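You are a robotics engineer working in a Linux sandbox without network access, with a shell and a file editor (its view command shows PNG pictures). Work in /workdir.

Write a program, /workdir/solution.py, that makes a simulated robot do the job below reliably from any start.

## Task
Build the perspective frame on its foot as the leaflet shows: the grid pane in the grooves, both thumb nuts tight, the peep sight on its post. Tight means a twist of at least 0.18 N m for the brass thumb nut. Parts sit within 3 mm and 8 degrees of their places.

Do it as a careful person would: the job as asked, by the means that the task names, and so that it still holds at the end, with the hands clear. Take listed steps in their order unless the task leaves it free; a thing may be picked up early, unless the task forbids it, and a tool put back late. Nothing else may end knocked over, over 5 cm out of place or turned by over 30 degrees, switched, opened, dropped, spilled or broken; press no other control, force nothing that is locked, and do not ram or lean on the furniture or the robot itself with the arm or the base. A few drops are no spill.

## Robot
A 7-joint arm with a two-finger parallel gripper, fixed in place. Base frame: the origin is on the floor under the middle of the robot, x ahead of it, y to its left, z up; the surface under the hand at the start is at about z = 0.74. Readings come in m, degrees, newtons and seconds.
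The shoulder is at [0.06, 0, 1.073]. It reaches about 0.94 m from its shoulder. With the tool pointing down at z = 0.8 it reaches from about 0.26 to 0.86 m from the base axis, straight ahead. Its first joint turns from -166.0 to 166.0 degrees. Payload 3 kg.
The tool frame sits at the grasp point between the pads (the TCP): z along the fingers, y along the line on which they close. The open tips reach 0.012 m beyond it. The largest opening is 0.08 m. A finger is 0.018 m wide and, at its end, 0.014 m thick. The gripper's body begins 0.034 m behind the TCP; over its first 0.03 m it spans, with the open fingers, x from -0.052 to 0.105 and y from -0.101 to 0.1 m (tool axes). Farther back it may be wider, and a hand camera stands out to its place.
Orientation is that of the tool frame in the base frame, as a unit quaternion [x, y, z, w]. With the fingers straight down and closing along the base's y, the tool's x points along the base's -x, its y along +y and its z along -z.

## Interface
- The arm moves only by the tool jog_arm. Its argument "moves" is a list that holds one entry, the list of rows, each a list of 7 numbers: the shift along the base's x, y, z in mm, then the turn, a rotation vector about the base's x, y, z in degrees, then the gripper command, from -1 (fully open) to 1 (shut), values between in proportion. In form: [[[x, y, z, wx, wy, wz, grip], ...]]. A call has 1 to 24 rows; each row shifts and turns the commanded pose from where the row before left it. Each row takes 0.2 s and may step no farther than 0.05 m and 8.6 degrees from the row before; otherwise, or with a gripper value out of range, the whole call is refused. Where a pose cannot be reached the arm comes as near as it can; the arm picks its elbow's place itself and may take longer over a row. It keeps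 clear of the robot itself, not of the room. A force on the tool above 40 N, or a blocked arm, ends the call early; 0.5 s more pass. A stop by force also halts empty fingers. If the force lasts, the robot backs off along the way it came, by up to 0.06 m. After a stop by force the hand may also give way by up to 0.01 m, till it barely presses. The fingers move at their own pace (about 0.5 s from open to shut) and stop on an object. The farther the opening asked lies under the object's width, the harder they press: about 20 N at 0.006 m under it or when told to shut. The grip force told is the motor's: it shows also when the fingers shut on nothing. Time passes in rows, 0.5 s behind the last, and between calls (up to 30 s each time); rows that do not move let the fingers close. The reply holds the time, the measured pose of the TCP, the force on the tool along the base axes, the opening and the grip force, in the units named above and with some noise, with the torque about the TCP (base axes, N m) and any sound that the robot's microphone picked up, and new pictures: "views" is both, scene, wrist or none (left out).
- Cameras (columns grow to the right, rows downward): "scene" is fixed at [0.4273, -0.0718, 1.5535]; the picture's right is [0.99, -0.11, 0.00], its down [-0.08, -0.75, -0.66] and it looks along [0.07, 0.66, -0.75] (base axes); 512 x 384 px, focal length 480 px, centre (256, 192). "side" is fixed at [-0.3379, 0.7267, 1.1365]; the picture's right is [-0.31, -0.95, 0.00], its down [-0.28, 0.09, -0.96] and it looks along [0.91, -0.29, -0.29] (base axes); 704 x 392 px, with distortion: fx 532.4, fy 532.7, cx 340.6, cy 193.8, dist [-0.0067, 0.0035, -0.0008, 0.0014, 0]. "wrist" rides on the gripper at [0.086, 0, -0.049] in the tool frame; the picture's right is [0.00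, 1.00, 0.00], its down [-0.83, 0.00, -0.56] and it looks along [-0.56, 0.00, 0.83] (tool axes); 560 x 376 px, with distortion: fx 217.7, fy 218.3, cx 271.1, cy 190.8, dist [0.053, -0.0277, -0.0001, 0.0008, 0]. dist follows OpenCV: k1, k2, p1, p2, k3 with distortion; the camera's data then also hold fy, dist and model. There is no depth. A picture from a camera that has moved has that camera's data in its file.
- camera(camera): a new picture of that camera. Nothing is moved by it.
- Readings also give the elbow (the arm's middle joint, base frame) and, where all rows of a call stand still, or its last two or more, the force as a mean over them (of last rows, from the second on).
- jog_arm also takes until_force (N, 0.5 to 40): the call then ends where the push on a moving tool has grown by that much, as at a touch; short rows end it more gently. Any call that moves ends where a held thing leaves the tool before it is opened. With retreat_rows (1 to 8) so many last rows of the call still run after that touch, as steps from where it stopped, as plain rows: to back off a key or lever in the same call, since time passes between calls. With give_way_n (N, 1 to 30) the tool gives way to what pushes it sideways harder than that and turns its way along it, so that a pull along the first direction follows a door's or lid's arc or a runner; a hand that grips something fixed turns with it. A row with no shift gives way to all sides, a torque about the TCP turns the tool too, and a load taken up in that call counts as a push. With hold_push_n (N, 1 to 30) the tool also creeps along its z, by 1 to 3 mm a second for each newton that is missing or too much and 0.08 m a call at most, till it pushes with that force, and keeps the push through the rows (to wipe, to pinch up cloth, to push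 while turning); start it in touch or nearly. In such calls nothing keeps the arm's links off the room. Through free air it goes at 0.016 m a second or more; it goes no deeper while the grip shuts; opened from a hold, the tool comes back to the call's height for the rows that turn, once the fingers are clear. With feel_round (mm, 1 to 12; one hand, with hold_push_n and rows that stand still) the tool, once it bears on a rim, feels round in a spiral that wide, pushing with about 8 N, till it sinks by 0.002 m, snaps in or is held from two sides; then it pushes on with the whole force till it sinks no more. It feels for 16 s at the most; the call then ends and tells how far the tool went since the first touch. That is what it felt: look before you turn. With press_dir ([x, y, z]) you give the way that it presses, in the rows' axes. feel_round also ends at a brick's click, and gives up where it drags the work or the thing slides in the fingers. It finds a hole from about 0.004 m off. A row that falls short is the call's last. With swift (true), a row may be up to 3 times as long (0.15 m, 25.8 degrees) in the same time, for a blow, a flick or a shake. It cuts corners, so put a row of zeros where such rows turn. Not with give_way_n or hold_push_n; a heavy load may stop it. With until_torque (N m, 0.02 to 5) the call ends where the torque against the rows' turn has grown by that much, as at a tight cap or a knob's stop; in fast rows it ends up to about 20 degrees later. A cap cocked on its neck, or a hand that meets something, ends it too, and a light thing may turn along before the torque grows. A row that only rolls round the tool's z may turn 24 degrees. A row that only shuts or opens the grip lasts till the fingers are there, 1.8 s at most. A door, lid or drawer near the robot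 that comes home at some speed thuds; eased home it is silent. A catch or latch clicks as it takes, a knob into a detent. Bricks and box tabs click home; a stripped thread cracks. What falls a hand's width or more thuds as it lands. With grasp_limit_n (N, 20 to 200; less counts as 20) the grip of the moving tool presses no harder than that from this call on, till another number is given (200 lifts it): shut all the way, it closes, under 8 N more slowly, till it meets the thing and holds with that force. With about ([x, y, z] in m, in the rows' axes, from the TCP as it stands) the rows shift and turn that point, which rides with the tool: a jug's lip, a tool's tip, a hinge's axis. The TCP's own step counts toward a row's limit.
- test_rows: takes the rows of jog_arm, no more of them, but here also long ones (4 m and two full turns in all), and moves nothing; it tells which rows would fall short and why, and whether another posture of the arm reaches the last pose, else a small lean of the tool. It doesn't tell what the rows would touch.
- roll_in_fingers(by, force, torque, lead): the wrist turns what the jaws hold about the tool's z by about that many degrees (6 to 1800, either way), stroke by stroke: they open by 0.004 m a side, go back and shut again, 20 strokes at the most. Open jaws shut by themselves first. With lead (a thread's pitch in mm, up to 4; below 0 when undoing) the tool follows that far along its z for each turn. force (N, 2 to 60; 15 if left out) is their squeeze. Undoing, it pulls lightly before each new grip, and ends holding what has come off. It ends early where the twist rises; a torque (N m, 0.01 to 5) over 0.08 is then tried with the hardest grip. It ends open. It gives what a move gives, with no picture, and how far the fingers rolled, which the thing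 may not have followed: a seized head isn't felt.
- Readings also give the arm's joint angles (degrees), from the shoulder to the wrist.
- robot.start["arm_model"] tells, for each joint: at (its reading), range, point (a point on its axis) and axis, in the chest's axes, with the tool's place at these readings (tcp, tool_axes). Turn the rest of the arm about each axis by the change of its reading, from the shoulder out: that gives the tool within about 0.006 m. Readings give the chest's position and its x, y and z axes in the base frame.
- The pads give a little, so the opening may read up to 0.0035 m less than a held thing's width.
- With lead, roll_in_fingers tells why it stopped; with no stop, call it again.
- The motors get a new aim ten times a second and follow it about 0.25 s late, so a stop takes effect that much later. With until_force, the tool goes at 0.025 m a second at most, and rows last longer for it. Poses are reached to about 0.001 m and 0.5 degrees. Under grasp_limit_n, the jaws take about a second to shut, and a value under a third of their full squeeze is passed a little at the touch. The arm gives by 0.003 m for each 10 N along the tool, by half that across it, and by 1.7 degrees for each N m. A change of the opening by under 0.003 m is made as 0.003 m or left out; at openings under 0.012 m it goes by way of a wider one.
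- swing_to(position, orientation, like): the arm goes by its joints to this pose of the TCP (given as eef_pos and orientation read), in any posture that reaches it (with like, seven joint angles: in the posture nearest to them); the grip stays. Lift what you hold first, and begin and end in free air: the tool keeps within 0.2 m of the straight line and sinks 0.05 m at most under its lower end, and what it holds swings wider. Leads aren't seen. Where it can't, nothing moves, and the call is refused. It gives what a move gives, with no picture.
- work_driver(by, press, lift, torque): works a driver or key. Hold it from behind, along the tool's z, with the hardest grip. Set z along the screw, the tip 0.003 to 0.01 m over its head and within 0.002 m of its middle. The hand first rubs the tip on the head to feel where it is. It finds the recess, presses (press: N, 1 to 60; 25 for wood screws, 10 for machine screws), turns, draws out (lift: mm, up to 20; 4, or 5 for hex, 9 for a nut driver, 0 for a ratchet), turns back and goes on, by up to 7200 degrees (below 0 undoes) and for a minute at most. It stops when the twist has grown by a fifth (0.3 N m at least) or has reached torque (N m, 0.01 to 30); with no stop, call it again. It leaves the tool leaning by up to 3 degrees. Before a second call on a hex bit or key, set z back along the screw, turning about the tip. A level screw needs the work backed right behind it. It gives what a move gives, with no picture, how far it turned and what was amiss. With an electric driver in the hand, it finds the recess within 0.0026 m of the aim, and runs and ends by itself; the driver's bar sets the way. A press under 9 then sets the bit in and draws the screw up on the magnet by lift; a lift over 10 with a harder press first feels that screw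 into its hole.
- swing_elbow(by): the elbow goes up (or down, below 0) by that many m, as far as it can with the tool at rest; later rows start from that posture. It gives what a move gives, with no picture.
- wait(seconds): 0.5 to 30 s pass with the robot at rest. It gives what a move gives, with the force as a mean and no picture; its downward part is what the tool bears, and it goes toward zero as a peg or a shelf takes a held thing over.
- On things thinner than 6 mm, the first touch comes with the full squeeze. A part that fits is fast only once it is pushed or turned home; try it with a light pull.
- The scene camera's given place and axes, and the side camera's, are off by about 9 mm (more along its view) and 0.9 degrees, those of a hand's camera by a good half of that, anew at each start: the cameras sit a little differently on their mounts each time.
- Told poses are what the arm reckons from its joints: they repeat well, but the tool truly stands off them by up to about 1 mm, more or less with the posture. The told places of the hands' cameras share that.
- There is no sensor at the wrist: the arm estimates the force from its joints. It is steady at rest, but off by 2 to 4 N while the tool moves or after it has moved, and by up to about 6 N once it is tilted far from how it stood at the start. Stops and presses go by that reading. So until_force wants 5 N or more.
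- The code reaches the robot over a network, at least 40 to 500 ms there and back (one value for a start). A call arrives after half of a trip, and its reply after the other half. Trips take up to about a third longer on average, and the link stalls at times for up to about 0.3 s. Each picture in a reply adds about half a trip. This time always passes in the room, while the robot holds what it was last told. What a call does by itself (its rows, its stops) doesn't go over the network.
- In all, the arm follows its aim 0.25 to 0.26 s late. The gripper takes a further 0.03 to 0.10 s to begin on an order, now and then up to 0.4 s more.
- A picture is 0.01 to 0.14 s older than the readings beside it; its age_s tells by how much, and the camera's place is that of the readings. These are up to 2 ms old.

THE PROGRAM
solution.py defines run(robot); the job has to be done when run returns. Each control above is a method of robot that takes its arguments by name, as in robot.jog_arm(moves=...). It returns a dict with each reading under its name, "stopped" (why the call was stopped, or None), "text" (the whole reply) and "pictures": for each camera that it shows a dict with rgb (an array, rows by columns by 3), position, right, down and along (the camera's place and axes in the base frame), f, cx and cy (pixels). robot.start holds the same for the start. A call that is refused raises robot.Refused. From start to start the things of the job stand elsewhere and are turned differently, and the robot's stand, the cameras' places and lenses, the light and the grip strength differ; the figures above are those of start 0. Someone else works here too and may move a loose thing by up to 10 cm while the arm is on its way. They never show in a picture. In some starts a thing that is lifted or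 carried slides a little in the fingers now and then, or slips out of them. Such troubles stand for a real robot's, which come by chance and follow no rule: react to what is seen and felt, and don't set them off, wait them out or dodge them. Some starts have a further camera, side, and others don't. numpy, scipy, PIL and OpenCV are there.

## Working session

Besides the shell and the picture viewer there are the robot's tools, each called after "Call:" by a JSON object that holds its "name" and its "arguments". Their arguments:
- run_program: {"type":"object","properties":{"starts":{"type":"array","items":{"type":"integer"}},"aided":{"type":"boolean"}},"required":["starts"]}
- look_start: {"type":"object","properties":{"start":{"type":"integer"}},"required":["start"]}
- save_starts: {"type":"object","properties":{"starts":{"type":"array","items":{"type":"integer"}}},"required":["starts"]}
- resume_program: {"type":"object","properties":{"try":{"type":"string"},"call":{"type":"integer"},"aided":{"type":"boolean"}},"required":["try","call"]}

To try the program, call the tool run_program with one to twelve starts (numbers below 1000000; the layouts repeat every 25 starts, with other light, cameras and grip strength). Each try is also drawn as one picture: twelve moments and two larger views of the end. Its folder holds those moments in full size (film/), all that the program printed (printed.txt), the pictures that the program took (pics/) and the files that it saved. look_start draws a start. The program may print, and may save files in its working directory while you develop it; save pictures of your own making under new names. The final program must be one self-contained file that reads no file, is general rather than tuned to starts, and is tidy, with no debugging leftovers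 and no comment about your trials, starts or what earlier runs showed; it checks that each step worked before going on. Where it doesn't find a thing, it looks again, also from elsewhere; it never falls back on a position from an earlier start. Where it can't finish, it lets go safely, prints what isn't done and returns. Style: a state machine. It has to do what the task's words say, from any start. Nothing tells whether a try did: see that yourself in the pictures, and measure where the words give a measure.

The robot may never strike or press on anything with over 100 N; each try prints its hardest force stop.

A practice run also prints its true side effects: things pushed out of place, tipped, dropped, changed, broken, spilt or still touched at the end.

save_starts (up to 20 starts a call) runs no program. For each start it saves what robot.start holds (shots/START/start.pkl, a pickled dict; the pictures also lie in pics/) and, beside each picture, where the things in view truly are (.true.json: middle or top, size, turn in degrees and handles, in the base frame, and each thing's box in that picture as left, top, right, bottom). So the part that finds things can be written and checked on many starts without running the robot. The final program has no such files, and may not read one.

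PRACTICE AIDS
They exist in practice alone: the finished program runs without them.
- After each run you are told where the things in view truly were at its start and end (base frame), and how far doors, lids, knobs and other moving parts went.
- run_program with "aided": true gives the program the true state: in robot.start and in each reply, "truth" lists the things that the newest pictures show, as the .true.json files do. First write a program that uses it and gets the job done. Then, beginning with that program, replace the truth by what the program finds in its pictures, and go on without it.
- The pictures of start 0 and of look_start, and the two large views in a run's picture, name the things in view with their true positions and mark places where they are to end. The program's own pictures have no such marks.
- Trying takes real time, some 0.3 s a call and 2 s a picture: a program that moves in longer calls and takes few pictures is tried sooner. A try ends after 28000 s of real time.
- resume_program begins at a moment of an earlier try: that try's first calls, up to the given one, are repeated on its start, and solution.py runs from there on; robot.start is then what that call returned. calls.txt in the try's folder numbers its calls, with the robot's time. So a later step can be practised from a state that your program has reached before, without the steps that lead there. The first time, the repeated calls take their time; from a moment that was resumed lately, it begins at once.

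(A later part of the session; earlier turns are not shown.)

```bash
cd /workdir; cat src/e_plan.py
```

```text
# --------------------------------------------------------------------------------------
# Planning: which grasp, where to set a part down for a better one, and which way to go
# --------------------------------------------------------------------------------------
HOVER = 15 * MM
APPROACH = 45 * MM
SAG = 25 * MM
SLACKS = (2.2 * MM, 1.2 * MM, 0.3 * MM)
DETOUR = 45
PALM_POINTS = PALM.skin(7 * MM)
FINGER_TIPS = np.array(list(itertools.product((9, -9), (3.5, -3.5, 17.5, -17.5), (12,)))) * MM
PARKING = [(x, y) for x in (-70, 0, 70) for y in (-25, -62)] + [(x, y) for x in (-200, 200) for y in (-100, -30)]
PARKING += [(x, -230) for x in (-150, 0, 150)] + [(-85, -80), (0, -82), (85, -80)]
STANDING = [(0, -128), (0, -142), (0, -35), (0, -190), (0, -230), (120, -230), (-120, -230)]


@functools.lru_cache(maxsize=None)
def finger_points(opening):
    return finger_shape(opening).skin(2.5 * MM)


class Grasps:
    """Ways to hold a kind of part: tool poses in its axes, jaw widths, and how poor a hold each gives.

    Grasps that differ only by one of the part's twins have the same family, a number among the founders.
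    """

    def __init__(self, kind):
        poses, widths = [], []
        asides = (0, 4, -4, 8, -8) if kind.shape.radius < 30 * MM else (0,)
        for axis, width, points in kind.grips:
            pointing = Y if abs(axis[2]) > 0.5 else -Z
            for closing, pitch in itertools.product((axis, -axis), np.arange(0, 360, 7.5)):
                axes = np.c_[np.cross(closing, pointing), closing, pointing] @ turn(Y, pitch)[:3, :3]
                for point, aside, back in itertools.product(points, asides, (0, 3, 6, 9, 12, 14.5, 17)):
                    poses.append(pose((point + axes @ [aside, 0, -back]) * MM, axes))
                    widths.append(width * MM)
        poses, widths = np.array(poses), np.array(widths)

        def met(outline, beyond):
            points = np.stack(np.meshgrid(*outline), -1).reshape(-1, 3) * MM
            reach = (widths[:, None, None] / 2 + beyond * MM) * Y
            return np.array([kind.shape.holds(carry(poses, points + side * reach)).sum(1) for side in (1, -1)])

        area = 4 * met((np.arange(-8, 9, 2), 0, np.arange(-7, 12, 2)), -0.8).min(0)
        fitting = (area >= 20) & ~met((np.linspace(-10, 10, 7), 0, np.linspace(-8, 13, 7)), 1).any(0)
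        middle = carry(inverse(poses), kind.shape.middle[None])[:, 0]
        costs = 2 * (1 - area / area.max()) + 150 / np.maximum(area, 1) + np.linalg.norm(middle, axis=1) / 0.05
        if kind is RAIL:
            ends = carry(inverse(poses @ CAMERA_MOUNT), kind.shape.middle + np.outer([108, -108], X) * MM)
            in_view = (np.abs(ends[..., 1]) < 0.78 * ends[..., 2]) & (np.linalg.norm(ends, axis=2) < 0.11)
            costs += 4 * ~in_view.any(1)
        self.founders = poses[fitting]
        poses = np.vstack([twin @ self.founders for twin in kind.twins])
        distinct = np.unique(np.round(poses.reshape(-1, 16) + 1e-7, 4), axis=0, return_index=True)[1]
        self.poses, self.family = poses[distinct], distinct % len(self.founders)
        self.widths, self.costs = widths[fitting][self.family], costs[fitting][self.family]


grasps_of = functools.lru_cache(maxsize=None)(Grasps)


def withdrawal(tool):
    """The way, as near to straight up as may be, by which open fingers leave a part without touching it."""
    return unit(Z - tool[2, 1] * tool[:3, 1])


class Planner:
    """Plans the way of one part to its seat, or of the empty hand, among the other things as they stand now."""

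    def __init__(self, linkage, bench, part=None, seat=None):
        self.linkage, self.bench, self.seat = linkage, bench, seat
        self.kind = part and part.kind
        self.relief = Relief(bench.board, bench.things(part))
        self.slack = SLACKS[0]

    def effort(self, tools, lift):
        """How hard it is to bring the tool down to these poses from lift above; infinite if it can't be done."""
        efforts = np.full(len(tools), np.inf)
        able = np.flatnonzero(slant(tools) < 72)
        able = able[self.relief.gaps(carry(tools[able], PALM.hull)).min(1, initial=1) > 4 * MM]
        if len(able):
            raised = tools[able]
            raised[:, 2, 3] += np.broadcast_to(lift, len(tools))[able]
            (low, low_strain), (high, high_strain) = self.linkage.posture(tools[able]), self.linkage.posture(raised)
            smooth = np.abs(low[:, 6] - high[:, 6]) < 100
            efforts[able] = np.where(smooth, low_strain + high_strain + (slant(raised) / 22) ** 2, np.inf)
        return efforts

    def hand_clear(self, tools, opening):
        return (self.relief.gaps(carry(tools, finger_points(opening)), 1).min() > self.slack
                and self.relief.gaps(carry(tools, PALM_POINTS), 5).min() > 2 * MM + self.slack)

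    def open_to(self, tool, place, width, spares=(18, 12, 7)):
        """The opening with which the hand can come to, or leave, the part at this place; None if there is none."""
        way = np.array([pose(withdrawal(tool) * back * MM) @ tool for back in (0, 8, 18, 30, 45)])
        skin = None
        for spare in spares:
            opening = round(width + spare * MM, 3)
            if self.hand_clear(way[::2], opening):
                if skin is None:
                    skin = carry(inverse(way) @ place, self.kind.skin).reshape(-1, 3)
                    skin = skin[(skin[:, 2] < 15 * MM) & (np.abs(skin[:, 1]) < 0.11)]
                    if PALM.holds(skin, 2 * MM).any():
                        return None
                if not finger_shape(opening).holds(skin, 1.5 * MM).any():
                    return opening
        return None

    def within_reach(self, tool):
        """The pose, drawn towards the shoulder as far as it takes to reach it, and its posture; None if it can't be."""
        inward = unit((self.linkage.shoulder - tool[:3, 3]) * [1, 1, 0])
        tools = np.array([pose(inward * way * MM) @ tool for way in range(0, 151, 10)])
        joints, strain = self.linkage.posture(tools)
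        index = np.argmin(strain + np.arange(len(tools)) / 2)
        return (tools[index], joints[index]) if np.isfinite(strain[index]) else None

    def free(self, tools, cloud, berth):
        return self.relief.gaps(carry(tools, cloud), berth).min() > berth * MM / 2

    def route(self, start, joints, goal, opening, load):
        """A way to the goal: straight up, a swing of the joints, straight down. load: points that ride along.

        Returns the poses before and after the swing and the posture after it, or None.
        """
        cloud = np.vstack([PALM_POINTS[::2], finger_points(opening)[::7], load])
        goal_joints, strain = self.linkage.posture(goal)
        if not np.isfinite(strain[0]):
            return None
        rises = (0, 0.03, 0.07, 0.12, 0.18, 0.25)
        ends = [[(end, posture) if rise == 0 else self.within_reach(shift(z=rise) @ end) for rise in rises]
                for end, posture in ((start, joints), (goal, goal_joints[0]))]
        for first, last in sorted(itertools.product(range(len(rises)), repeat=2), key=sum):
            if not ends[0][first] or not ends[1][last]:
                continue
            (top, top_joints), (over, over_joints) = ends[0][first], ends[1][last]
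            if max(abs(top_joints[6] - joints[6]), abs(over_joints[6] - goal_joints[0, 6])) > 100:
                continue
            swing = self.linkage.forward(np.linspace(top_joints, over_joints, 25))[0]
            legs = [np.linspace(low, high, 12)[2:] for low, high in ((start, top), (goal, over))]
            sagging = self.relief.gaps(carry(swing, load), 16).min(initial=SAG) < SAG
            if not sagging and self.free(swing, cloud, 16) and all(self.free(leg, cloud, 2) for leg in legs):
                return top, over, over_joints
        return None

    def viewpoints(self, point, count, seen_from=()):
        """Tool poses from which the camera has a clear view of the point, from sides as different as may be."""
        tools = np.array([pose(point) @ turn(Z, heading) @ turn(Y, pitch) @ POINTING_DOWN @ shift(z=-distance * MM)
                          for heading in range(0, 360, 20) for pitch in (15, -5, -22) for distance in (100, 150)])
        eyes = (tools @ CAMERA_MOUNT)[:, :3, 3]
        rays = point + np.linspace(0.15, 1, 30)[:, None, None] * (eyes - point)
        costs = self.effort(tools, 0) + np.linalg.norm(eyes - point, axis=1) / 0.05 + 8 * (self.relief.gaps(rays, 5).min(0) < 0)
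        costs[self.relief.gaps(carry(tools, np.vstack([PALM_POINTS[::2], finger_points(FULL_OPENING)[::9]])), 16).min(1) < HOVER] = np.inf
        directions, used, chosen = unit(eyes - point), [unit(eye - point) for eye in seen_from], []
        for _ in range(count):
            total = costs + sum(12 * ramp(directions @ direction, 0.5, 1) for direction in used)
            if np.isfinite(total.min()):
                chosen.append(tools[total.argmin()])
                used.append(directions[total.argmin()])
        return chosen

    def lift(self, place):
        """How far the part has to rise from this place to be free of its holder."""
        return HOVER - min(0, self.relief.gaps(carry(place, self.kind.skin), 3).min())

    def seatings(self, holds):
        """For each hold: the effort of seating the part, by twin and lean, and the tool poses down in the seat."""
        seat = self.seat
        options = list(itertools.product(self.kind.twins, self.leans))
        efforts, tools = [], []
        for twin, lean in options:
            tools.append(self.bench.foot @ seat.course(0, lean) @ twin @ holds)
            effort = np.full(len(holds), 0.7 * lean ** 2 if self.kind in (SILL, RAIL) else 2.5 * lean)
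            if self.kind is NUT:
                effort[(np.linalg.norm(holds[:, :2, 3], axis=1) > 1.5 * MM) | (slant(holds) > 4)] = np.inf
            able = np.isfinite(effort)
            effort[able] += self.effort(tools[-1][able], seat.depth + HOVER)
            bottom = carry(inverse(twin @ holds), np.zeros((1, 3)))[:, 0]
            view = np.abs(np.sum(unit(bottom - CAMERA_MOUNT[:3, 3]) * tools[-1][:, 2, :3], 1))
            efforts.append(effort + 4 * ramp(view, 0.93, 0.99) * (self.kind in (STILE, POST)))
        return options, np.array(efforts), np.array(tools)

    def leans(self):
        """The leans to try: none if the seat is in easy reach, or if the hand can lean without the part."""
        seat = self.seat
        over = self.bench.foot @ seat.course(seat.depth + HOVER) @ shift(z=seat.guide) @ POINTING_DOWN
        easy = self.linkage.posture(over)[1][0] < 2
        return (0,) if easy or not (seat.guide or self.kind is NUT) else np.arange(0, 6.1 if self.kind is SILL else 11, 1.5)

    def seating(self, hold, width, joints=None):
        """The easiest way, from these joint angles, to seat a part held like this: (twin, lean, opening), or None."""
        options, efforts, tools = self.seatings(hold[None])
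        if joints is not None:
            efforts[:, 0] += np.abs(self.linkage.posture(tools[:, 0])[0][:, 6] - joints[6]) / 120
        for index in np.argsort(efforts[:, 0])[:np.isfinite(efforts).sum()]:
            tool = tools[index, 0]
            opening = self.hand_clear(tool, round(width, 3)) and self.open_to(tool, tool @ inverse(hold), width, (10, 7, 15))
            if opening:
                return (*options[index], opening)
        return None

    def seating_efforts(self):
        """The least effort of seating the part with each of its grasps, not counting close shaves."""
        grasps = grasps_of(self.kind)
        return self.seatings(grasps.founders)[1].min(0)[grasps.family]

    def pickings(self, place, further, rolls):
        """Ways to pick the part up at this place, easiest first: (effort, grasp number, tool pose, opening).

        further is what each grasp will cost afterwards. The jaws may stand askew to the part by the rolls.
        """
        grasps = grasps_of(self.kind)
        useful = np.flatnonzero(np.isfinite(further))
        rolls = [0, *rolls, *np.negative(rolls)]
        tools = np.vstack([place @ grasps.poses[useful] @ turn(X, roll) for roll in rolls])
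        efforts = np.ravel([(grasps.costs + further)[useful] + abs(roll) for roll in rolls])
        closed = np.tile(grasps.widths[useful], len(rolls))[:, None, None] / 2 * np.sign(FINGER_TIPS) * Y
        efforts[self.relief.gaps(carry(tools, FINGER_TIPS + closed)).min(1) < self.slack] = np.inf
        able = np.isfinite(efforts)
        efforts[able] += self.effort(tools[able], max(APPROACH, self.lift(place)))
        order = (index for index in np.argsort(efforts)[:np.isfinite(efforts).sum()] if further[useful[index % len(useful)]] < np.inf)
        for index in itertools.islice(order, 900):
            number = useful[index % len(useful)]
            opening = self.open_to(tools[index], place, grasps.widths[number])
            if opening:
                yield efforts[index], number, tools[index], opening

    def direct_picking(self, place):
        """The easiest picking from which the part can go straight to its seat, or None."""
        grasps, efforts = grasps_of(self.kind), self.seating_efforts
        for picking in self.pickings(place, efforts, (4, 8, 13, 17, 21) if self.kind is PANE else (4, 8, 13)):
            number = picking[1]
            if self.seating(grasps.poses[number], grasps.widths[number]):
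                return picking
            efforts[grasps.family == grasps.family[number]] = np.inf
        return None

    def parking_places(self):
        """Steady poses of the part on free, level patches."""
        places = np.array([self.bench.board @ spot(x, y, 0, heading) @ rest @ pose(-self.kind.shape.middle)
                           for x, y in PARKING for heading in range(0, 360, 30) for rest in self.kind.rests])
        places = self.relief.settle(places, self.kind.skin)
        points = carry(places, self.kind.skin)
        floor = points[..., 2].min(1, keepdims=True)
        level = np.abs(points[..., 2] - self.relief.gaps(points, 10) - floor).max(1) < 1 * MM
        level &= np.mean(np.abs(points[..., 2] - self.relief.gaps(points) - floor) < 1 * MM, 1) > 0.9
        beside_mortise = np.linalg.norm(carry(inverse(self.bench.foot), points)[..., :2] - [0, MORTISE_Y * MM], axis=2).min(1)
        return places[level & ((beside_mortise > 15 * MM) | (self.kind in (SILL, RAIL)))]

    def detour(self, places):
        """What it costs to go on from places that are not the last stop: more, the further from upright they are."""
        upright = np.max([(places @ twin)[..., 2, 2] for twin in self.kind.twins], 0)
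        return DETOUR * (2 - upright)

    def promise(self):
        """Roughly what it costs to take the part to its seat from each parking place."""
        grasps, places = grasps_of(self.kind), self.parking_places
        costs = self.seating_efforts + grasps.costs
        best = np.argsort(costs)[:np.isfinite(costs).sum()]
        best = best[::1 + len(best) // 150]
        tools = (places[:, None] @ grasps.poses[best]).reshape(-1, 4, 4)
        efforts = self.effort(tools, HOVER)
        efforts[self.relief.gaps(carry(tools, finger_shape(0.04).hull)).min(1) < 1 * MM] = np.inf
        direct = (efforts.reshape(len(places), -1) + costs[best]).min(1, initial=np.inf)
        return np.where(direct < DETOUR, direct, self.detour(places))

    def parkings(self, hold, width):
        """Ways to set down a part that is held like this, easiest first: (effort, place number, tool pose, opening).

        A part that will topple onto its place may be let go leaning, and then a little above it.
        """
        places, hull = self.parking_places, self.kind.shape.hull
        if self.kind is NUT:
            hold = turn(Z, -math.degrees(math.atan2(hold[1, 1], hold[0, 1]))) @ hold
        axes = places[:, :3, 0] if self.kind in (SILL, RAIL) else unit(places[:, :3, :3] @ hold[:3, 1] * [1, 1, 0])
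        centres = stack(carry(places, self.kind.shape.middle[None])[:, 0], 0 * axes)
        tips = np.arange(-80, 81, 5)[:, None]
        poses = np.array([centres @ stack(0 * axes, axes * np.radians(tip)) @ inverse(centres) @ places for tip in tips])
        halves = np.split(np.diff(-carry(poses, hull)[..., 2].min(-1), axis=0) * np.sign(tips[1:] - 1), 2)
        limits = [5 * np.cumprod(half > 0, 0).sum(0) + 0.1 for half in (halves[0][::-1], halves[1])]
        squat, share = np.minimum(*limits) > 40, np.abs(tips) / np.where(tips < 0, *limits)
        tip, number = np.nonzero(share < np.where(squat, 0.82, 0.3))
        tools = self.relief.settle(poses[tip, number], hull) @ hold
        drops = np.max([np.zeros(len(tools)), 7 * MM - self.relief.gaps(carry(tools, PALM.hull), 5).min(1),
                        2.5 * MM - self.relief.gaps(carry(tools, finger_shape(round(width + 7 * MM, 3)).hull), 2).min(1)], 0)
        tools[:, 2, 3] += drops
        efforts = np.where(drops <= np.where(squat[number], 25, 1) * MM, drops / MM, np.inf)
        efforts += self.promise[number] + 10 * share[tip, number] ** 2
        able = np.isfinite(efforts)
        efforts[able] += self.effort(tools[able], APPROACH)
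        for index in np.argsort(efforts)[:min(60, np.isfinite(efforts).sum())]:
            opening = self.open_to(tools[index], tools[index] @ inverse(hold), width, (12, 7))
            if opening:
                yield efforts[index], number[index], tools[index], opening

    def parking(self, hold, width):
        """The easiest way to set the part down where it can be taken on from: (effort, place, tool pose, opening)."""
        for _ in range(8):
            effort, number, tool, opening = next(self.parkings(hold, width), (None,) * 4)
            if effort is None:
                break
            place = self.parking_places[number]
            if self.promise[number] >= DETOUR or self.direct_picking(place):
                return effort, place, tool, opening
            self.promise[number] = self.detour(place)
        return None

    def standing(self, hold):
        """The easiest place to stand the pane on its edge while the hand goes from this hold to the middle, or None."""
        places = np.array([self.bench.board @ spot(x, y, 0, heading) for x, y in STANDING for heading in (0, 180)])
        places = self.relief.settle(places, PANE.skin)
        edge = carry(places, np.outer(np.linspace(-100, 100, 50), X) * MM)
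        level = np.maximum(np.abs(self.relief.gaps(edge, 8)), np.abs(self.relief.gaps(edge))).max(1) < 1 * MM
        efforts = self.effort(places @ hold, APPROACH) + self.effort(places @ PANE_HOLD, APPROACH)
        for index in np.argsort(efforts + np.linspace(0, 3, len(places)))[:np.isfinite(efforts).sum()]:
            if level[index] and self.hand_clear(between(places[index] @ hold, places[index] @ PANE_HOLD, 0.02), 0.02):
                return places[index]
        return None

    def indirect_picking(self, place, to_beat):
        """The easiest picking that leads on by way of a parking place, if it takes less effort than to_beat."""
        grasps, best = grasps_of(self.kind), None
        further = np.zeros(len(grasps.poses))
        for effort, number, tool, opening in itertools.islice(self.pickings(place, further, (4, 8, 13, 20, 28)), 30):
            if to_beat <= effort + 12:
                break
            parking = self.parking(grasps.poses[number], grasps.widths[number])
            if parking and effort + parking[0] + 8 < to_beat:
                to_beat = effort + parking[0] + 8
                best = to_beat, number, tool, opening
                DEBUG.via = parking  # DEBUG
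            for twin in self.kind.twins:
                further[np.abs(grasps.poses - twin @ grasps.poses[number])[:, :3, :3].max((1, 2)) < 0.24] = np.inf
        return best

    def picking(self, place, may_park):
        """The easiest picking that leads to the seat, with as much room round the fingers as can be had."""
        for bound, self.slack in itertools.product((2 * DETOUR, np.inf), SLACKS):
            best = self.direct_picking(place)
            if may_park:
                best = self.indirect_picking(place, best[0] if best else bound) or best
            if best:
                return best
        return None
```

```bash
cd /workdir; sed -n 1,330p src/f_job.py
```

```text
# --------------------------------------------------------------------------------------
# The job, as a state machine. Each state does one thing, checks it, and names the next state
# --------------------------------------------------------------------------------------
OVERVIEW = [(-110, -70, 250, 10, 0), (-250, -110, 250, 90, 12), (-130, -40, 250, 175, 0), (0, -70, 240, 235, 18),
            (70, -40, 240, 180, 12), (280, -100, 240, 165, 0), (230, -120, 240, 90, 15), (0, -130, 240, 90, -18),
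            (130, -90, 240, 10, 0)]
RINGS = [(1, 0, 0), (1.5, -70, 20), (1.25, 40, -25), (0.7, -130, 0)]
HUNCH, FAINT, FOUND, SURE = 0.25, 0.38, 0.48, 0.58
STEPS, TRIES, PICKS, FAULTS, ROLLS = 320, 8, 12, 4, 16
TWIST, LEAST_TWIST = 0.25, 0.22
ENTRY = 14 * MM
SEATED = 2 * MM
HOLD_DOUBT = np.r_[np.array([0.18, 0.3, 0.34]) * MM, np.radians([0.3, 0.4, 0.1])]
SLIDE = np.r_[np.array([2, 0, 2]) * MM, np.radians([0.5, 4, 0.2])]
SUPPORT = operator.attrgetter("support")


class Setback(Exception):
    """A step did not go as it should."""


class NoWay(Setback):
    """The hand cannot get there."""


class Part:
    """place is None while the part is in the hand or not found. merit tells how well the pictures bear the place out."""

    def __init__(self, kind):
        self.kind = kind
        self.place = self.seat = None
        self.pictures, self.merit, self.confirmed = [], 0.0, False


class Bench:
    """Where everything is believed to be."""

    def __init__(self):
        self.board = self.foot = None
        self.parts = [Part(kind) for kind in (PANE, SILL, RAIL, STILE, STILE, POST, NUT, NUT, SIGHT)]

    def things(self, without=None):
        things = [(BOARD, self.board), (FOOT, self.foot), (ROOM, self.board)]
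        return things + [(part.kind.shape, part.place) for part in self.parts if part is not without and part.place is not None]

    def move_foot(self, foot):
        for part in self.parts:
            if part.seat:
                part.place = foot @ inverse(self.foot) @ part.place
        self.foot = foot


def apart(shape, first, second):
    """How far any corner of the shape moves from one place to the other."""
    return np.linalg.norm(carry(first, shape.hull) - carry(second, shape.hull), axis=1).max()


class Job:
    """hold is the tool's pose in the axes of the part that it holds, grasp the same as it was first felt or seen."""

    def __init__(self, robot):
        self.robot = robot
        self.mishaps = (Setback, robot.Refused, ValueError)
        self.arm = Arm(robot)
        self.bench = Bench()
        self.seats = leaflet_steps()
        self.mount, self.scene_camera, self.pale = CAMERA_MOUNT, None, None
        self.seat = self.part = self.origin = None
        self.hold = self.grasp = self.width = self.doubt = None
        self.twin = self.lean = self.release = None
        self.furthest = self.tries = self.picks = self.faults = self.rounds = 0
        self.trouble = "it took too many steps"

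    def run(self):
        state = self.survey
        state = DEBUG.resume(self) or state  # DEBUG
        for _ in range(STEPS):
            DEBUG.state(self, state)  # DEBUG
            try:
                state = state()
            except self.mishaps as setback:
                DEBUG.setback(setback)  # DEBUG
                self.trouble, self.tries, state = str(setback), self.tries + 1, self.recover
            if state is None or self.tries >= TRIES:
                break
            if DEBUG.late(): break  # DEBUG
        self.finish()

    # ---- moving ----
    def planner(self, part=None):
        planner = Planner(self.arm.linkage, self.bench, part, self.seat)
        if self.hold is not None:
            planner.slack = SLACKS[-1]
        return planner

    def check_hold(self):
        arm = self.arm
        if self.hold is None or (abs(arm.opening - self.width) < 1.5 * MM and "left the tool" not in arm.stopped):
            return
        arm.rest(3)
        self.width, self.faults = arm.opening, FAULTS
        if arm.opening > 1.5 * MM:
            raise Setback(f"the {self.part.kind.name} turned in the fingers")
        self.hold = None
        raise Setback(f"the {self.part.kind.name} slipped out of the fingers")

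    def expect(self, arrived):
        why = self.arm.stopped
        self.check_hold()
        if not arrived:
            raise Setback(f"the hand was stopped: {why}")

    def travel(self, goal, opening=None):
        """Takes the hand, and what it holds, to the goal over everything in the way. An empty hand arrives with the opening."""
        arm = self.arm
        if opening is not None and opening < arm.opening - 1 * MM:
            arm.grip(opening)
        load = np.zeros((0, 3)) if self.hold is None else carry(inverse(self.hold), self.part.kind.skin)
        way, over = offset(arm.pose, goal), None
        if np.linalg.norm(way[:3]) > 12 * MM or np.linalg.norm(way[3:]) > 0.1:
            start = arm.aim
            route = self.planner().route(start, arm.joints, goal, round(arm.opening, 3), load)
            if route is None:
                raise NoWay("there is no free way for the hand")
            top, over, joints = route
            if top is not start:
                self.expect(arm.move(top))
            self.expect(arm.swing(over, joints))
        if over is not goal:
            self.expect(arm.move(goal) if self.hold is None else arm.move(goal, until_force=14))
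        if opening is not None and opening > arm.opening + 1 * MM:
            arm.grip(opening)

    def set_down(self, tool, opening):
        """Lowers the held part until it bears on something or the tool is at this pose, and lets it go."""
        self.travel(shift(z=APPROACH) @ tool)
        for way, force in ((8 * MM, 9), (0, 6)):
            if not self.arm.move(shift(z=way) @ tool, until_force=force):
                break
        self.check_hold()
        self.let_go(opening)

    def let_go(self, opening):
        self.hold = None
        self.arm.grip(opening)
        self.expect(self.arm.move(pose(withdrawal(self.arm.pose) * APPROACH) @ self.arm.aim))

    def aim(self, height, aside=(0, 0)):
        """The tool pose that puts the held part this high over its seat, leaning no more than the arm's reach calls for."""
        def leaning(lean):
            return self.bench.foot @ shift(*aside) @ self.seat.course(height, lean) @ self.twin @ self.hold

        stretches = self.arm.linkage.solve(np.array([leaning(self.lean), leaning(0)]))[1]
        return leaning(np.interp(FULL_STRETCH - 0.8 * MM, stretches, [self.lean, 0]))

    def height(self):
        return (self.arm.pose - self.aim(0))[2, 3]

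    def lower(self, bottom=-4 * MM):
        """Lowers the part along its course, slowly where it may meet something. True if it met nothing."""
        top, slow = self.height(), self.seat.depth - ENTRY
        heights = np.r_[np.arange(top, slow, -2 * MM), np.arange(min(top, slow), 6 * MM, -5 * MM),
                        np.arange(min(top, slow, 6 * MM), bottom, -2 * MM)][1:]
        heights = np.r_[heights[heights > bottom], bottom]
        free = all(self.arm.follow([self.aim(height) for height in stretch], until_force=force)
                   for stretch, force in ((heights[heights >= slow], 5), (heights[heights < slow], 8)))
        self.check_hold()
        DEBUG.err(self, 'lowered')  # DEBUG
        return free

    def wiggle(self, sink=3 * MM):
        """Works the part to and fro over the spot that it is aimed at, while it sinks a little."""
        heights = self.height() - np.linspace(0.8 * MM, sink, 23)
        way = [self.aim(height, 1.7 * MM * math.sin(row * np.pi / 2) * turn(Z, 23 * row)[:2, 0]) for row, height in enumerate(heights)]
        self.expect(self.arm.follow(way))
        DEBUG.err(self, 'wiggled')  # DEBUG

    def feel(self):
        self.arm.rest(3, hold_push_n=self.seat.press, feel_round=2, press_dir=[0, 0, -1])
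        DEBUG.err(self, 'felt')  # DEBUG

    # ---- looking ----
    def look(self):
        self.arm.rest(views="wrist")
        picture = Picture(self.arm.reply["pictures"]["wrist"], self.arm, self.mount)
        DEBUG.picture(self)  # DEBUG
        self.check_hold()
        return picture

    def look_from_afar(self):
        DEBUG.calls += 1  # DEBUG
        return Picture(self.robot.camera(camera="scene")["pictures"]["scene"])

    def look_from(self, tools):
        pictures = []
        for tool in tools:
            with contextlib.suppress(NoWay):
                self.travel(tool, FULL_OPENING)
                pictures.append(self.look())
        if len(pictures) < 2:
            raise Setback("the camera cannot get a good view")
        return pictures

    def look_round(self):
        """Pictures of all sides from high over where the hand stands."""
        arm, pictures = self.arm, []
        over = shift(*arm.pose[:2, 3], TABLE_HEIGHT + 0.42)
        self.expect(arm.move(pose(over[:3, 3], arm.pose[:3, :3]), until_force=15))
        for heading in range(0, 360, 90):
            tool = over @ turn(Z, heading) @ POINTING_DOWN
            joints, strain = arm.linkage.posture(tool)
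            if np.isfinite(strain[0]):
                self.expect(arm.swing(tool, joints[0]))
                pictures.append(self.look())
        return pictures

    def overview(self, rise):
        """Pictures of the whole bench; from other places each time that it has been looked over in vain."""
        wider, back, twist = RINGS[self.rounds % len(RINGS)]
        self.rounds += 1
        planner = self.planner()
        views = [self.bench.board @ spot(x * wider, y + back, z + rise, heading + twist) @ turn(Y, pitch) @ POINTING_DOWN
                 for x, y, z, heading, pitch in OVERVIEW]
        return self.look_from([view[0] for view in map(planner.within_reach, views) if view])

    def recognise(self, part, pictures, bar=SURE):
        """Whether the pictures surely show the part where it was, in a free holder or on its course into the seat.

        Its place is kept if it has more merit than the bar.
        """
        bench, kind, seat = self.bench, part.kind, self.seat
        things = bench.things(part)
        taken = np.array([place[:3, 3] for _, place in things])
        guesses = [bench.board @ holder for holder in HOLDERS.get(kind, ())]
        guesses = [guess for guess in guesses if np.linalg.norm(taken - guess[:3, 3], axis=1).min() > 0.02]
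        if part.place is not None:
            guesses.append(part.place)
        if part is self.part:
            guesses += [bench.foot @ seat.course(height) @ turn(Y, cocked) for height in np.arange(0, seat.depth, 4 * MM)
                        for cocked in ((0, 2, -2, 4, -4) if kind in (SILL, RAIL) else (0,))]
        best = Search(pictures, kind, self.pale, things, bench.board).expected(guesses)
        DEBUG.say('  guess', kind.name, best and ('%.2f %.2f' % (best.merit, best.support), DEBUG.where(best.place, kind)))  # DEBUG
        part.pictures, part.merit = pictures, best.merit if best else 0.0
        part.place = best.place if part.merit > bar else None
        return part.merit > SURE

    def search(self, part, pictures, bar):
        """Whether the pictures show the part anywhere, with at least this merit."""
        fit = Search(pictures, part.kind, self.pale, self.bench.things(part), self.bench.board).best() if part.kind is not PANE else None
        DEBUG.say('  search', part.kind.name, fit and ('%.2f' % fit.merit, DEBUG.where(fit.place, part.kind)))  # DEBUG
        if fit and part.place is not None:
            bar = part.merit + 0.2 * ramp(np.linalg.norm(carry(fit.place - part.place, part.kind.shape.middle)), 0, 0.06)
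        if fit and fit.merit > bar:
            part.place, part.merit = fit.place, fit.merit
        return part.place is not None

    def locate(self, pictures):
        """Finds all loose parts anew: first those that are where they are expected, then the others, longest first."""
        loose = sorted((part for part in self.bench.parts if not part.seat), key=lambda part: part is self.part)
        missing = [part for part in loose if not self.recognise(part, pictures)]
        for part in self.bench.parts:
            part.confirmed = False
            if part in missing:
                self.search(part, pictures, HUNCH if part is self.part else FOUND)

    def measure_hold(self, picture, suspect=False):
        """Finds in the picture just how the part sits in the fingers. False if it has slid; a suspect needs less proof."""
        kind, tool, things = self.part.kind, picture.tool, self.bench.things()

        def fitted(slip):
            return Fit([picture], kind.shape, tool @ slip @ inverse(self.grasp), self.doubt + SLIDE, things, (6, 4, 3, 2, 1.5, 1.5), tool)

        steady = slid = Fit([picture], kind.close_up, tool @ inverse(self.grasp), self.doubt, things, (3, 2, 1.5, 1.5), tool)
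        if kind is not PANE:
            slid = fitted(np.eye(4))
            if slid.support < 0.55:
                other = max((fitted(shift(x * MM, 0, z * MM) @ turn(Y, pitch)) for x, z in ((0, 0), (4, 0), (-4, 0), (0, 4), (0, 8))
                             for pitch in (0, 5, -5, 11, -11, 18, -18, 27, -27)), key=SUPPORT)
                DEBUG.say('  other %.2f' % other.support, DEBUG.step(offset(tool, other.place @ self.grasp)))  # DEBUG
                slid = other if other.support > slid.support + 0.15 else slid
        proof = max(0.4, steady.support + (0.06 if suspect else 0.2))
        moved = slid.support > proof and apart(kind.shape, slid.place, steady.place) > 1.2 * MM
        DEBUG.say('  hold %.2f' % steady.support, DEBUG.step(offset(tool, steady.place @ self.grasp)), 'slid %.2f' % slid.support, DEBUG.step(offset(tool, slid.place @ self.grasp)), 'SLID' * bool(moved))  # DEBUG
        self.hold = inverse((slid if moved else steady).place) @ tool
        DEBUG.fit(picture, [(kind.shape, tool @ inverse(self.hold))])  # DEBUG
        if moved:
            self.grasp, self.faults = self.hold, self.faults + 1
        elif steady.support < 0.3 and kind.colour == "wood":
            self.faults = FAULTS
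        return not moved and self.faults < FAULTS

    def pane_has_slid(self):
        """Whether the scene camera, which sees the held pane from the side, shows it elsewhere than it should be."""
        tool, things = self.arm.pose, self.bench.things()
        picture = self.look_from_afar()
        picture.camera, picture.screens = self.scene_camera, [(PALM, tool), (finger_shape(0.004, 1.5), tool)]
        steady = Fit([picture], PANE.shape, tool @ inverse(self.hold), HOLD_DOUBT * 4, things, (2, 1.5, 1.5), tool)
        slid = max((Fit([picture], PANE.shape, tool @ shift(z=z * MM) @ turn(Y, pitch) @ inverse(self.hold), HOLD_DOUBT + SLIDE, things, frame=tool)
                    for z in (0, 6, 12) for pitch in (0, 4, -4, 8, -8, 12, -12, 17, -17, 23, -23)), key=SUPPORT)
        DEBUG.say('  scene steady %.2f best %.2f n%.0f' % (steady.support, slid.support, slid.amount), DEBUG.step(offset(tool, slid.place @ self.hold)))  # DEBUG
        return slid.amount > 25 and slid.support > steady.support + 0.1 and apart(PANE.shape, slid.place, tool @ inverse(self.hold)) > 6 * MM

    def measure_foot(self, picture):
        bench = self.bench
        screens = [thing for thing in bench.things() if thing[0] is not FOOT]
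        if self.hold is not None:
            screens.append((self.part.kind.shape, picture.tool @ inverse(self.hold)))
        fit = Fit([picture], FOOT, bench.foot, spread(0.6, 0.3, 0.05, 0.1), screens, (3, 2, 1.5, 1.5), picture.tool)
        DEBUG.say('  foot %.2f %.0f' % (fit.support, fit.amount), DEBUG.step(offset(bench.foot @ self.seat.place, fit.place @ self.seat.place)))  # DEBUG
        DEBUG.fit(picture, [(FOOT, fit.place)])  # DEBUG
        if fit.support > 0.5:
            bench.move_foot(fit.place)

    # ---- states ----
    def survey(self):
        """Finds the board from afar, then the foot and the parts from above."""
        arm, bench = self.arm, self.bench
        scene = self.look_from_afar()
        rough = find_board([scene], arm.linkage.shoulder)
        if rough is None or self.tries % 2:
            rough = find_board([scene, *self.look_round()], arm.linkage.shoulder)
        if rough is None:
            raise Setback("the parts board is nowhere to be seen")
        bench.board = bench.foot = rough
        pictures = self.overview(0)
        closer = find_board(pictures, arm.linkage.shoulder)
        self.mount, bench.board, bench.foot, support = calibrate(pictures, rough if closer is None else closer)
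        if support < 0.6:
```

```bash
cd /workdir; sed -n 330,640p src/f_job.py
```

```text
        if support < 0.6:
            raise Setback("the board and the foot are not clear to see")
        DEBUG.B = bench.board  # DEBUG
        DEBUG.say('calibration %.2f' % support, DEBUG.step(offset(CAMERA_MOUNT, self.mount)))  # DEBUG
        self.pale = pale_wood(pictures, bench.foot)
        self.locate(pictures)
        self.scene_camera = align(scene, bench.things(), bench.board @ inverse(rough) @ scene.camera)
        DEBUG.say('scene %.2f' % Fit([scene], FOOT, bench.foot, spread(.1, .1, .01, .01), [], (1.5,)).support)  # DEBUG
        self.rounds = 0
        return self.choose

    def review(self):
        """Looks the bench over again, since a part that fell or was moved may have disturbed others."""
        pictures = self.overview(50)
        for part in self.bench.parts:
            if part.kind is POST:
                part.seat = None
        self.locate(pictures)
        if self.part.place is None:
            raise Setback(f"the {self.part.kind.name} is nowhere to be seen")
        self.part.merit = 0.0
        return self.choose

    def choose(self):
        """Takes up the first step of the leaflet that is not done, with the part that is nearest to it."""
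        bench = self.bench
        seat = next((seat for seat in self.seats if seat not in [part.seat for part in bench.parts]), None)
        if seat is None:
            return None
        if self.seats.index(seat) > self.furthest:
            self.furthest = self.seats.index(seat)
            self.tries = self.picks = self.rounds = 0
        if seat is not self.seat:
            target = (bench.foot @ seat.place)[:3, 3]
            self.lean = None
            self.seat, self.part = seat, min((part for part in bench.parts if part.kind is seat.kind and not part.seat),
                                             key=lambda part: np.inf if part.place is None else np.linalg.norm(part.place[:3, 3] - target))
        part = self.part
        if part.place is None:
            return self.review
        if part.merit < SURE:
            return self.find
        if part.kind is not NUT and seat.holds(inverse(bench.foot) @ part.place):
            part.seat = seat
            return self.choose
        return self.pick

    def find(self):
        """Looks for the part from close by where it is believed to be."""
        part, before = self.part, self.part.place
        pictures = self.look_from(self.planner().viewpoints(carry(before, part.kind.shape.middle), 3))
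        if not self.recognise(part, pictures, FAINT) and not self.search(part, pictures, FOUND):
            raise Setback(f"the {part.kind.name} is not where it seemed to be")
        if part.merit > SURE or np.linalg.norm(carry(part.place - before, part.kind.shape.middle)) < 0.04:
            part.merit, part.confirmed, self.rounds = 1.0, True, 0
        return self.choose

    def pick(self):
        """Grasps the part. One that is already on its way into the seat is not lifted."""
        arm, bench, part, seat = self.arm, self.bench, self.part, self.seat
        kind, planner = part.kind, self.planner(part)
        self.picks += 1
        if self.picks > PICKS:
            raise Setback(f"{seat.name} does not go into place")
        on_course = seat.holds(inverse(bench.foot) @ part.place, 4 * MM, seat.depth - 0.5 * MM)
        picking = planner.picking(part.place, not on_course and kind is not PANE)
        if picking is None:
            part.merit = 0.0
            raise Setback(f"there is no way to grasp the {kind.name}")
        effort, number, tool, opening = picking
        grasp, square, width = inverse(part.place) @ tool, grasps_of(kind).poses[number], grasps_of(kind).widths[number]
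        DEBUG.say('  picking %.1f' % effort, DEBUG.where(tool), 'grasp', grasp[:3, 3] * 1000, width, opening, 'on course' * bool(on_course))  # DEBUG
        back = pose(withdrawal(tool) * APPROACH)
        self.travel(back @ tool, opening)
        if not self.refit(self.look()):
            return self.find
        tool = part.place @ grasp
        self.expect(arm.move(pose(withdrawal(tool) * 25 * MM) @ tool))
        self.expect(arm.move(tool, until_force=10))
        arm.grip(0)
        DEBUG.say('  opening %.1f' % (arm.opening * 1000))  # DEBUG
        askew = abs(offset(square, grasp)[3])
        if not max(1.5 * MM, width - 4 * MM) < arm.opening < width + 4 * MM + askew * 20 * MM:
            self.let_go(opening)
            raise Setback(f"the fingers missed the {kind.name}")
        self.hold = self.grasp = nudge(grasp if on_course else square, offset(tool, arm.pose) * [1, 0, 1, 0, 1, 0])
        self.doubt = HOLD_DOUBT + [0, 0, 0, askew, 0, 0]
        self.width = min(arm.opening, width + 0.5 * MM) if askew > 0.1 else arm.opening
        self.faults, self.release = 0, opening
        self.origin, part.place, part.confirmed = part.place, None, False
        if on_course:
            self.twin = min(kind.twins, key=lambda twin: apart(kind.shape, bench.foot @ seat.place @ twin, self.origin))
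            self.lean = 0.0
            return self.tighten if kind is NUT else self.press
        self.expect(arm.move(shift(z=max(APPROACH, planner.lift(self.origin))) @ arm.aim, until_force=20))
        return self.examine

    def refit(self, picture):
        """Brings the part's place up to date with a picture from just above it. False if it seems to be gone."""
        part, kind, things = self.part, self.part.kind, self.bench.things(self.part)
        flat = angle_between(kind.levelled(part.place)[:3, 2], part.place[:3, 2]) < 1.5
        guess = kind.levelled(part.place) if flat else part.place
        fit = Fit([picture] + part.pictures, kind.shape, guess, spread(1, 0.5, 0.02 if flat else 1, 2), things, (3, 2, 1.5, 1.5))
        close = Fit([picture], kind.close_up, fit.place, spread(0.7, 0.3, 0.02 if flat else 0.5, 1), things, (5, 4, 3, 2, 1.5, 1.5))
        DEBUG.say('  refit %.2f %.2f' % (fit.support, close.support), DEBUG.step(offset(part.place, fit.place)), DEBUG.step(offset(fit.place, close.place)))  # DEBUG
        DEBUG.fit(picture, [(kind.shape, close.place)])  # DEBUG
        part.place = close.place if close.support > 0.5 else fit.place
        return close.support > 0.35 or part.confirmed

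    def examine(self):
        """Sees how the part is held. If that is unclear, or has done no good, the part is to be grasped anew."""
        if self.part.kind is PANE:
            self.hold = self.grasp = min((twin @ self.grasp for twin in PANE.twins), key=lambda hold: np.abs(hold - PANE_HOLD).sum())
            self.doubt = HOLD_DOUBT
            return self.regrip if self.faults else self.carry
        if self.part.kind is not SIGHT:
            self.measure_hold(self.look(), self.faults > 0)
        return self.park if self.faults >= FAULTS else self.carry

    def carry(self):
        """Takes the held part to just over its seat, or to a parking place if it can't be seated like this."""
        seating = self.planner(self.part).seating(self.hold, self.width, self.arm.joints)
        if seating is None:
            return self.regrip if self.part.kind is PANE else self.park
        self.twin, self.lean, self.release = seating
        DEBUG.say('  seating', self.lean, self.release, DEBUG.where(self.aim(0)))  # DEBUG
        self.travel(self.aim(self.seat.depth + HOVER))
        picture = self.look()
        steady = self.measure_hold(picture)
        self.measure_foot(picture)
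        if not steady:
            return self.park if self.faults >= FAULTS else self.carry
        if self.part.kind is PANE:
            return self.regrip if self.pane_has_slid() else self.slot
        return self.insert

    def park(self):
        """Sets the part down where it can be grasped in a better way."""
        parking = self.planner(self.part).parking(self.hold, self.width)
        _, place, tool, opening = parking or (0, self.origin, self.origin @ self.hold, self.width + 7 * MM)
        DEBUG.say('  parking', parking is not None, DEBUG.where(tool), DEBUG.where(place, self.part.kind))  # DEBUG
        self.set_down(tool, opening)
        self.part.place = place
        return self.find

    def regrip(self):
        """Stands the pane on its edge and slides the loosened fingers to its middle, where the camera looks down one end."""
        arm = self.arm
        place = self.planner(self.part).standing(self.hold)
        if place is None:
            raise Setback("there is no place to stand the grid pane")
        DEBUG.say('  standing', DEBUG.where(place), DEBUG.where(place @ self.hold))  # DEBUG
        self.travel(shift(z=30 * MM) @ place @ self.hold)
        if arm.move(shift(z=10 * MM) @ place @ self.hold, until_force=9):
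            arm.move(shift(z=-4 * MM) @ place @ self.hold, 2 * MM, until_force=6)
        self.check_hold()
        arm.grip(13 * MM)
        arrived = arm.move(place @ PANE_HOLD, 12 * MM)
        arm.grip(0)
        self.hold = nudge(PANE_HOLD, offset(place @ PANE_HOLD, arm.pose) * [1, 0, 1, 0, 1, 0])
        self.width, self.doubt, self.faults = PANE_SIZE[1] * MM, HOLD_DOUBT * [1, 1, 1, 1, 0.1, 1], 0
        self.expect(arrived)
        picture = self.look()
        along = pane_shift(picture, picture.tool @ inverse(self.hold))
        DEBUG.say('  along %.2f' % (along * 1000))  # DEBUG
        self.hold = self.grasp = shift(x=-along) @ self.hold
        DEBUG.fit(picture, [(PANE.shape, picture.tool @ inverse(self.hold))])  # DEBUG
        self.expect(arm.move(shift(z=30 * MM) @ arm.aim))
        return self.carry

    def insert(self):
        self.expect(self.arm.move(self.aim(self.seat.depth + 5 * MM), until_force=10))
        DEBUG.err(self, 'over')  # DEBUG
        return self.tighten if self.part.kind is NUT else self.press

    def press(self):
        """Works the part down its course until it is home.

        A bar would cock in the fingers if one end caught under a rod's thin tip, so it is always worked past there.
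        """
        seat, remedies = self.seat, [self.wiggle, self.wiggle, self.feel]
        shoulder = seat.depth - ROD_TIP
        if seat.guide and self.height() > shoulder + 3 * MM and self.lower(shoulder + 1.5 * MM):
            self.wiggle(self.height() - shoulder + 2 * MM)
            self.wiggle(2 * MM)
        self.lower()
        fruitless, lowest = 0, self.height()
        while self.height() > SEATED:
            cocked = seat.guide and not self.measure_hold(self.look(), True)
            if cocked or fruitless == len(remedies):
                self.faults += FAULTS // 2
                raise Setback(f"{seat.name} does not go in")
            remedies[fruitless]()
            self.lower()
            fruitless += 1
            if self.height() < lowest - 6 * MM:
                fruitless, lowest = 0, self.height()
        self.let_go(self.release)
        return self.inspect

    def slot(self):
        """Feeds the pane into one groove and then the other, each corner shaking across its groove as it sinks."""
        arm, seat = self.arm, self.seat
        end = math.copysign(1, self.hold[0, 3] + 20 * MM)

        def tipped(height, inward, raised, aside=0.0, askew=0.0):
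            corner = spot(end * PANE_SIZE[0] / 2, 0, 0, 90 - end * 90)
            tip = corner @ spot(-inward, aside, 0, askew) @ turn(Y, raised) @ inverse(corner)
            return self.aim(seat.depth + height * MM) @ inverse(self.hold) @ tip @ self.hold

        self.faults += 1
        parts = np.linspace(0, 1, 24)
        shake = np.sin(parts * 8 * np.pi)
        self.expect(arm.move(tipped(4, 3, 2.5)))
        DEBUG.err(self, 'over')  # DEBUG
        self.expect(arm.follow([tipped(1.5 - 5.5 * part, 3, 2.5, 1.6 * side) for part, side in zip(parts, shake)]))
        DEBUG.err(self, 'first')  # DEBUG
        self.expect(arm.move(tipped(-4, -1.2, 2.5), 1.5 * MM))
        DEBUG.err(self, 'pushed')  # DEBUG
        self.expect(arm.follow([tipped(-4, -1.2, 2 - 2 * part, 0, 0.8 * side) for part, side in zip(parts, shake)]))
        DEBUG.err(self, 'second')  # DEBUG
        arm.follow([self.aim(seat.depth - sunk * MM) for sunk in range(5, 16)], until_force=7 + 1.5 * self.lean)
        DEBUG.err(self, 'entered')  # DEBUG
        top = np.inf
        while 8 * MM < self.height() < min(top - 3 * MM, seat.depth - 8 * MM):
            top = self.height()
            self.lower()
        if self.height() > 8 * MM:
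            raise Setback("the grid pane does not go into its grooves")
        self.let_go(self.release)
        return self.inspect

    def tighten(self):
        """Sets the nut on its rod and turns it until it bears on the rail and the twist has risen."""
        arm = self.arm
        self.lower()
        seated, height = self.aim(0)[:3, 3], self.height()
        self.hold, twists, slips = None, 0, 0
        for _ in range(ROLLS):
            torque = TWIST if slips < 2 else LEAST_TWIST
            arm.read(self.robot.roll_in_fingers(by=200 if twists else 480, force=15, torque=torque, lead=1))
            DEBUG.say('  rolled', [x[:90] for x in arm.reply["text"].split(chr(10)) if x.startswith(('fingers', 'strokes', 'stopped', 'sound'))], 'off', (DEBUG.B[:3, :3].T @ (arm.pose[:3, 3] - seated) * 1000).round(1), 'op %.1f' % (arm.opening * 1000))  # DEBUG
            twists = twists + 1 if "rose to the torque" in arm.stopped else 0
            slips += "strokes slip" in arm.stopped
            if twists == 2 or arm.opening < self.width - 4 * MM:
                break
            height = max(0, height - arm.reply["fingers rolled"] / 360 * MM)
            if np.linalg.norm(seated + height * Z - arm.pose[:3, 3]) > 1 * MM:
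                arm.grip(self.release)
                arm.move(pose(seated + height * Z, arm.aim[:3, :3]), until_force=8)
        self.let_go(self.release)
        if twists < 2:
            raise Setback(f"{self.seat.name} does not get tight")
        return self.inspect

    def inspect(self):
        """Checks in a picture that the part is in its seat."""
        part, bench = self.part, self.bench
        picture = self.look()
        self.measure_foot(picture)
        place = bench.foot @ self.seat.place @ self.twin
        fit = Fit([picture], part.kind.close_up, place, spread(1, 1, 1, 10 if part.kind is NUT else 2), bench.things())
        DEBUG.say('  inspect %.2f %.0f' % (fit.support, fit.amount), DEBUG.step(offset(place, fit.place)))  # DEBUG
        DEBUG.fit(picture, [(part.kind.shape, fit.place)])  # DEBUG
        part.place = fit.place
        if fit.support < 0.45 or not self.seat.holds(inverse(bench.foot) @ fit.place):
            return self.find
        part.seat = self.seat
        return self.choose

    def recover(self):
        """Backs the hand off. A part that is well into its seat is let go there, not drawn out again."""
        arm = self.arm
        if self.hold is not None and self.lean is not None:
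            height, pane = self.height(), self.part.kind is PANE
            if height < self.seat.depth and np.linalg.norm((arm.pose - self.aim(height))[:3, 3]) < 5 * MM:
                if height < self.seat.depth - (8 * MM if pane else ENTRY) and not (pane and self.pane_has_slid()):
                    self.part.place = self.bench.foot @ self.seat.course(height) @ self.twin
                    self.let_go(self.release)
                    return self.find
                arm.move(self.aim(min(height + 3 * MM, self.seat.depth)), until_force=15)
        rise = 30 * MM
        if self.hold is not None:
            self.faults += 1
            rise = max(rise, self.planner(self.part).lift(arm.pose @ inverse(self.hold)))
        arm.move(shift(z=rise) @ arm.pose, until_force=15)
        self.check_hold()
        return self.examine if self.hold is not None else self.review if self.part else self.survey

    def finish(self):
        """Sets down what the hand still holds, clears the hand away, and tells what is left undone."""
        arm = self.arm
        for step in (self.recover, self.park):
            with contextlib.suppress(*self.mishaps):
                if self.hold is not None:
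                    step()
        with contextlib.suppress(*self.mishaps):
            if self.hold is not None:
                arm.move(shift(z=-0.3) @ arm.pose, until_force=8)
                arm.grip(self.width + 12 * MM)
            arm.move(shift(z=80 * MM) @ arm.pose, until_force=15)
        undone = [seat.name for seat in self.seats if seat not in [part.seat for part in self.bench.parts]]
        print(f"Stopped because {self.trouble}. Not done: {', '.join(undone)}." if undone else "The frame is built.")


def run(robot):
    job = Job(robot)
    try:  # DEBUG
        job.run()  # DEBUG
    finally:  # DEBUG
        DEBUG.save()  # DEBUG
```

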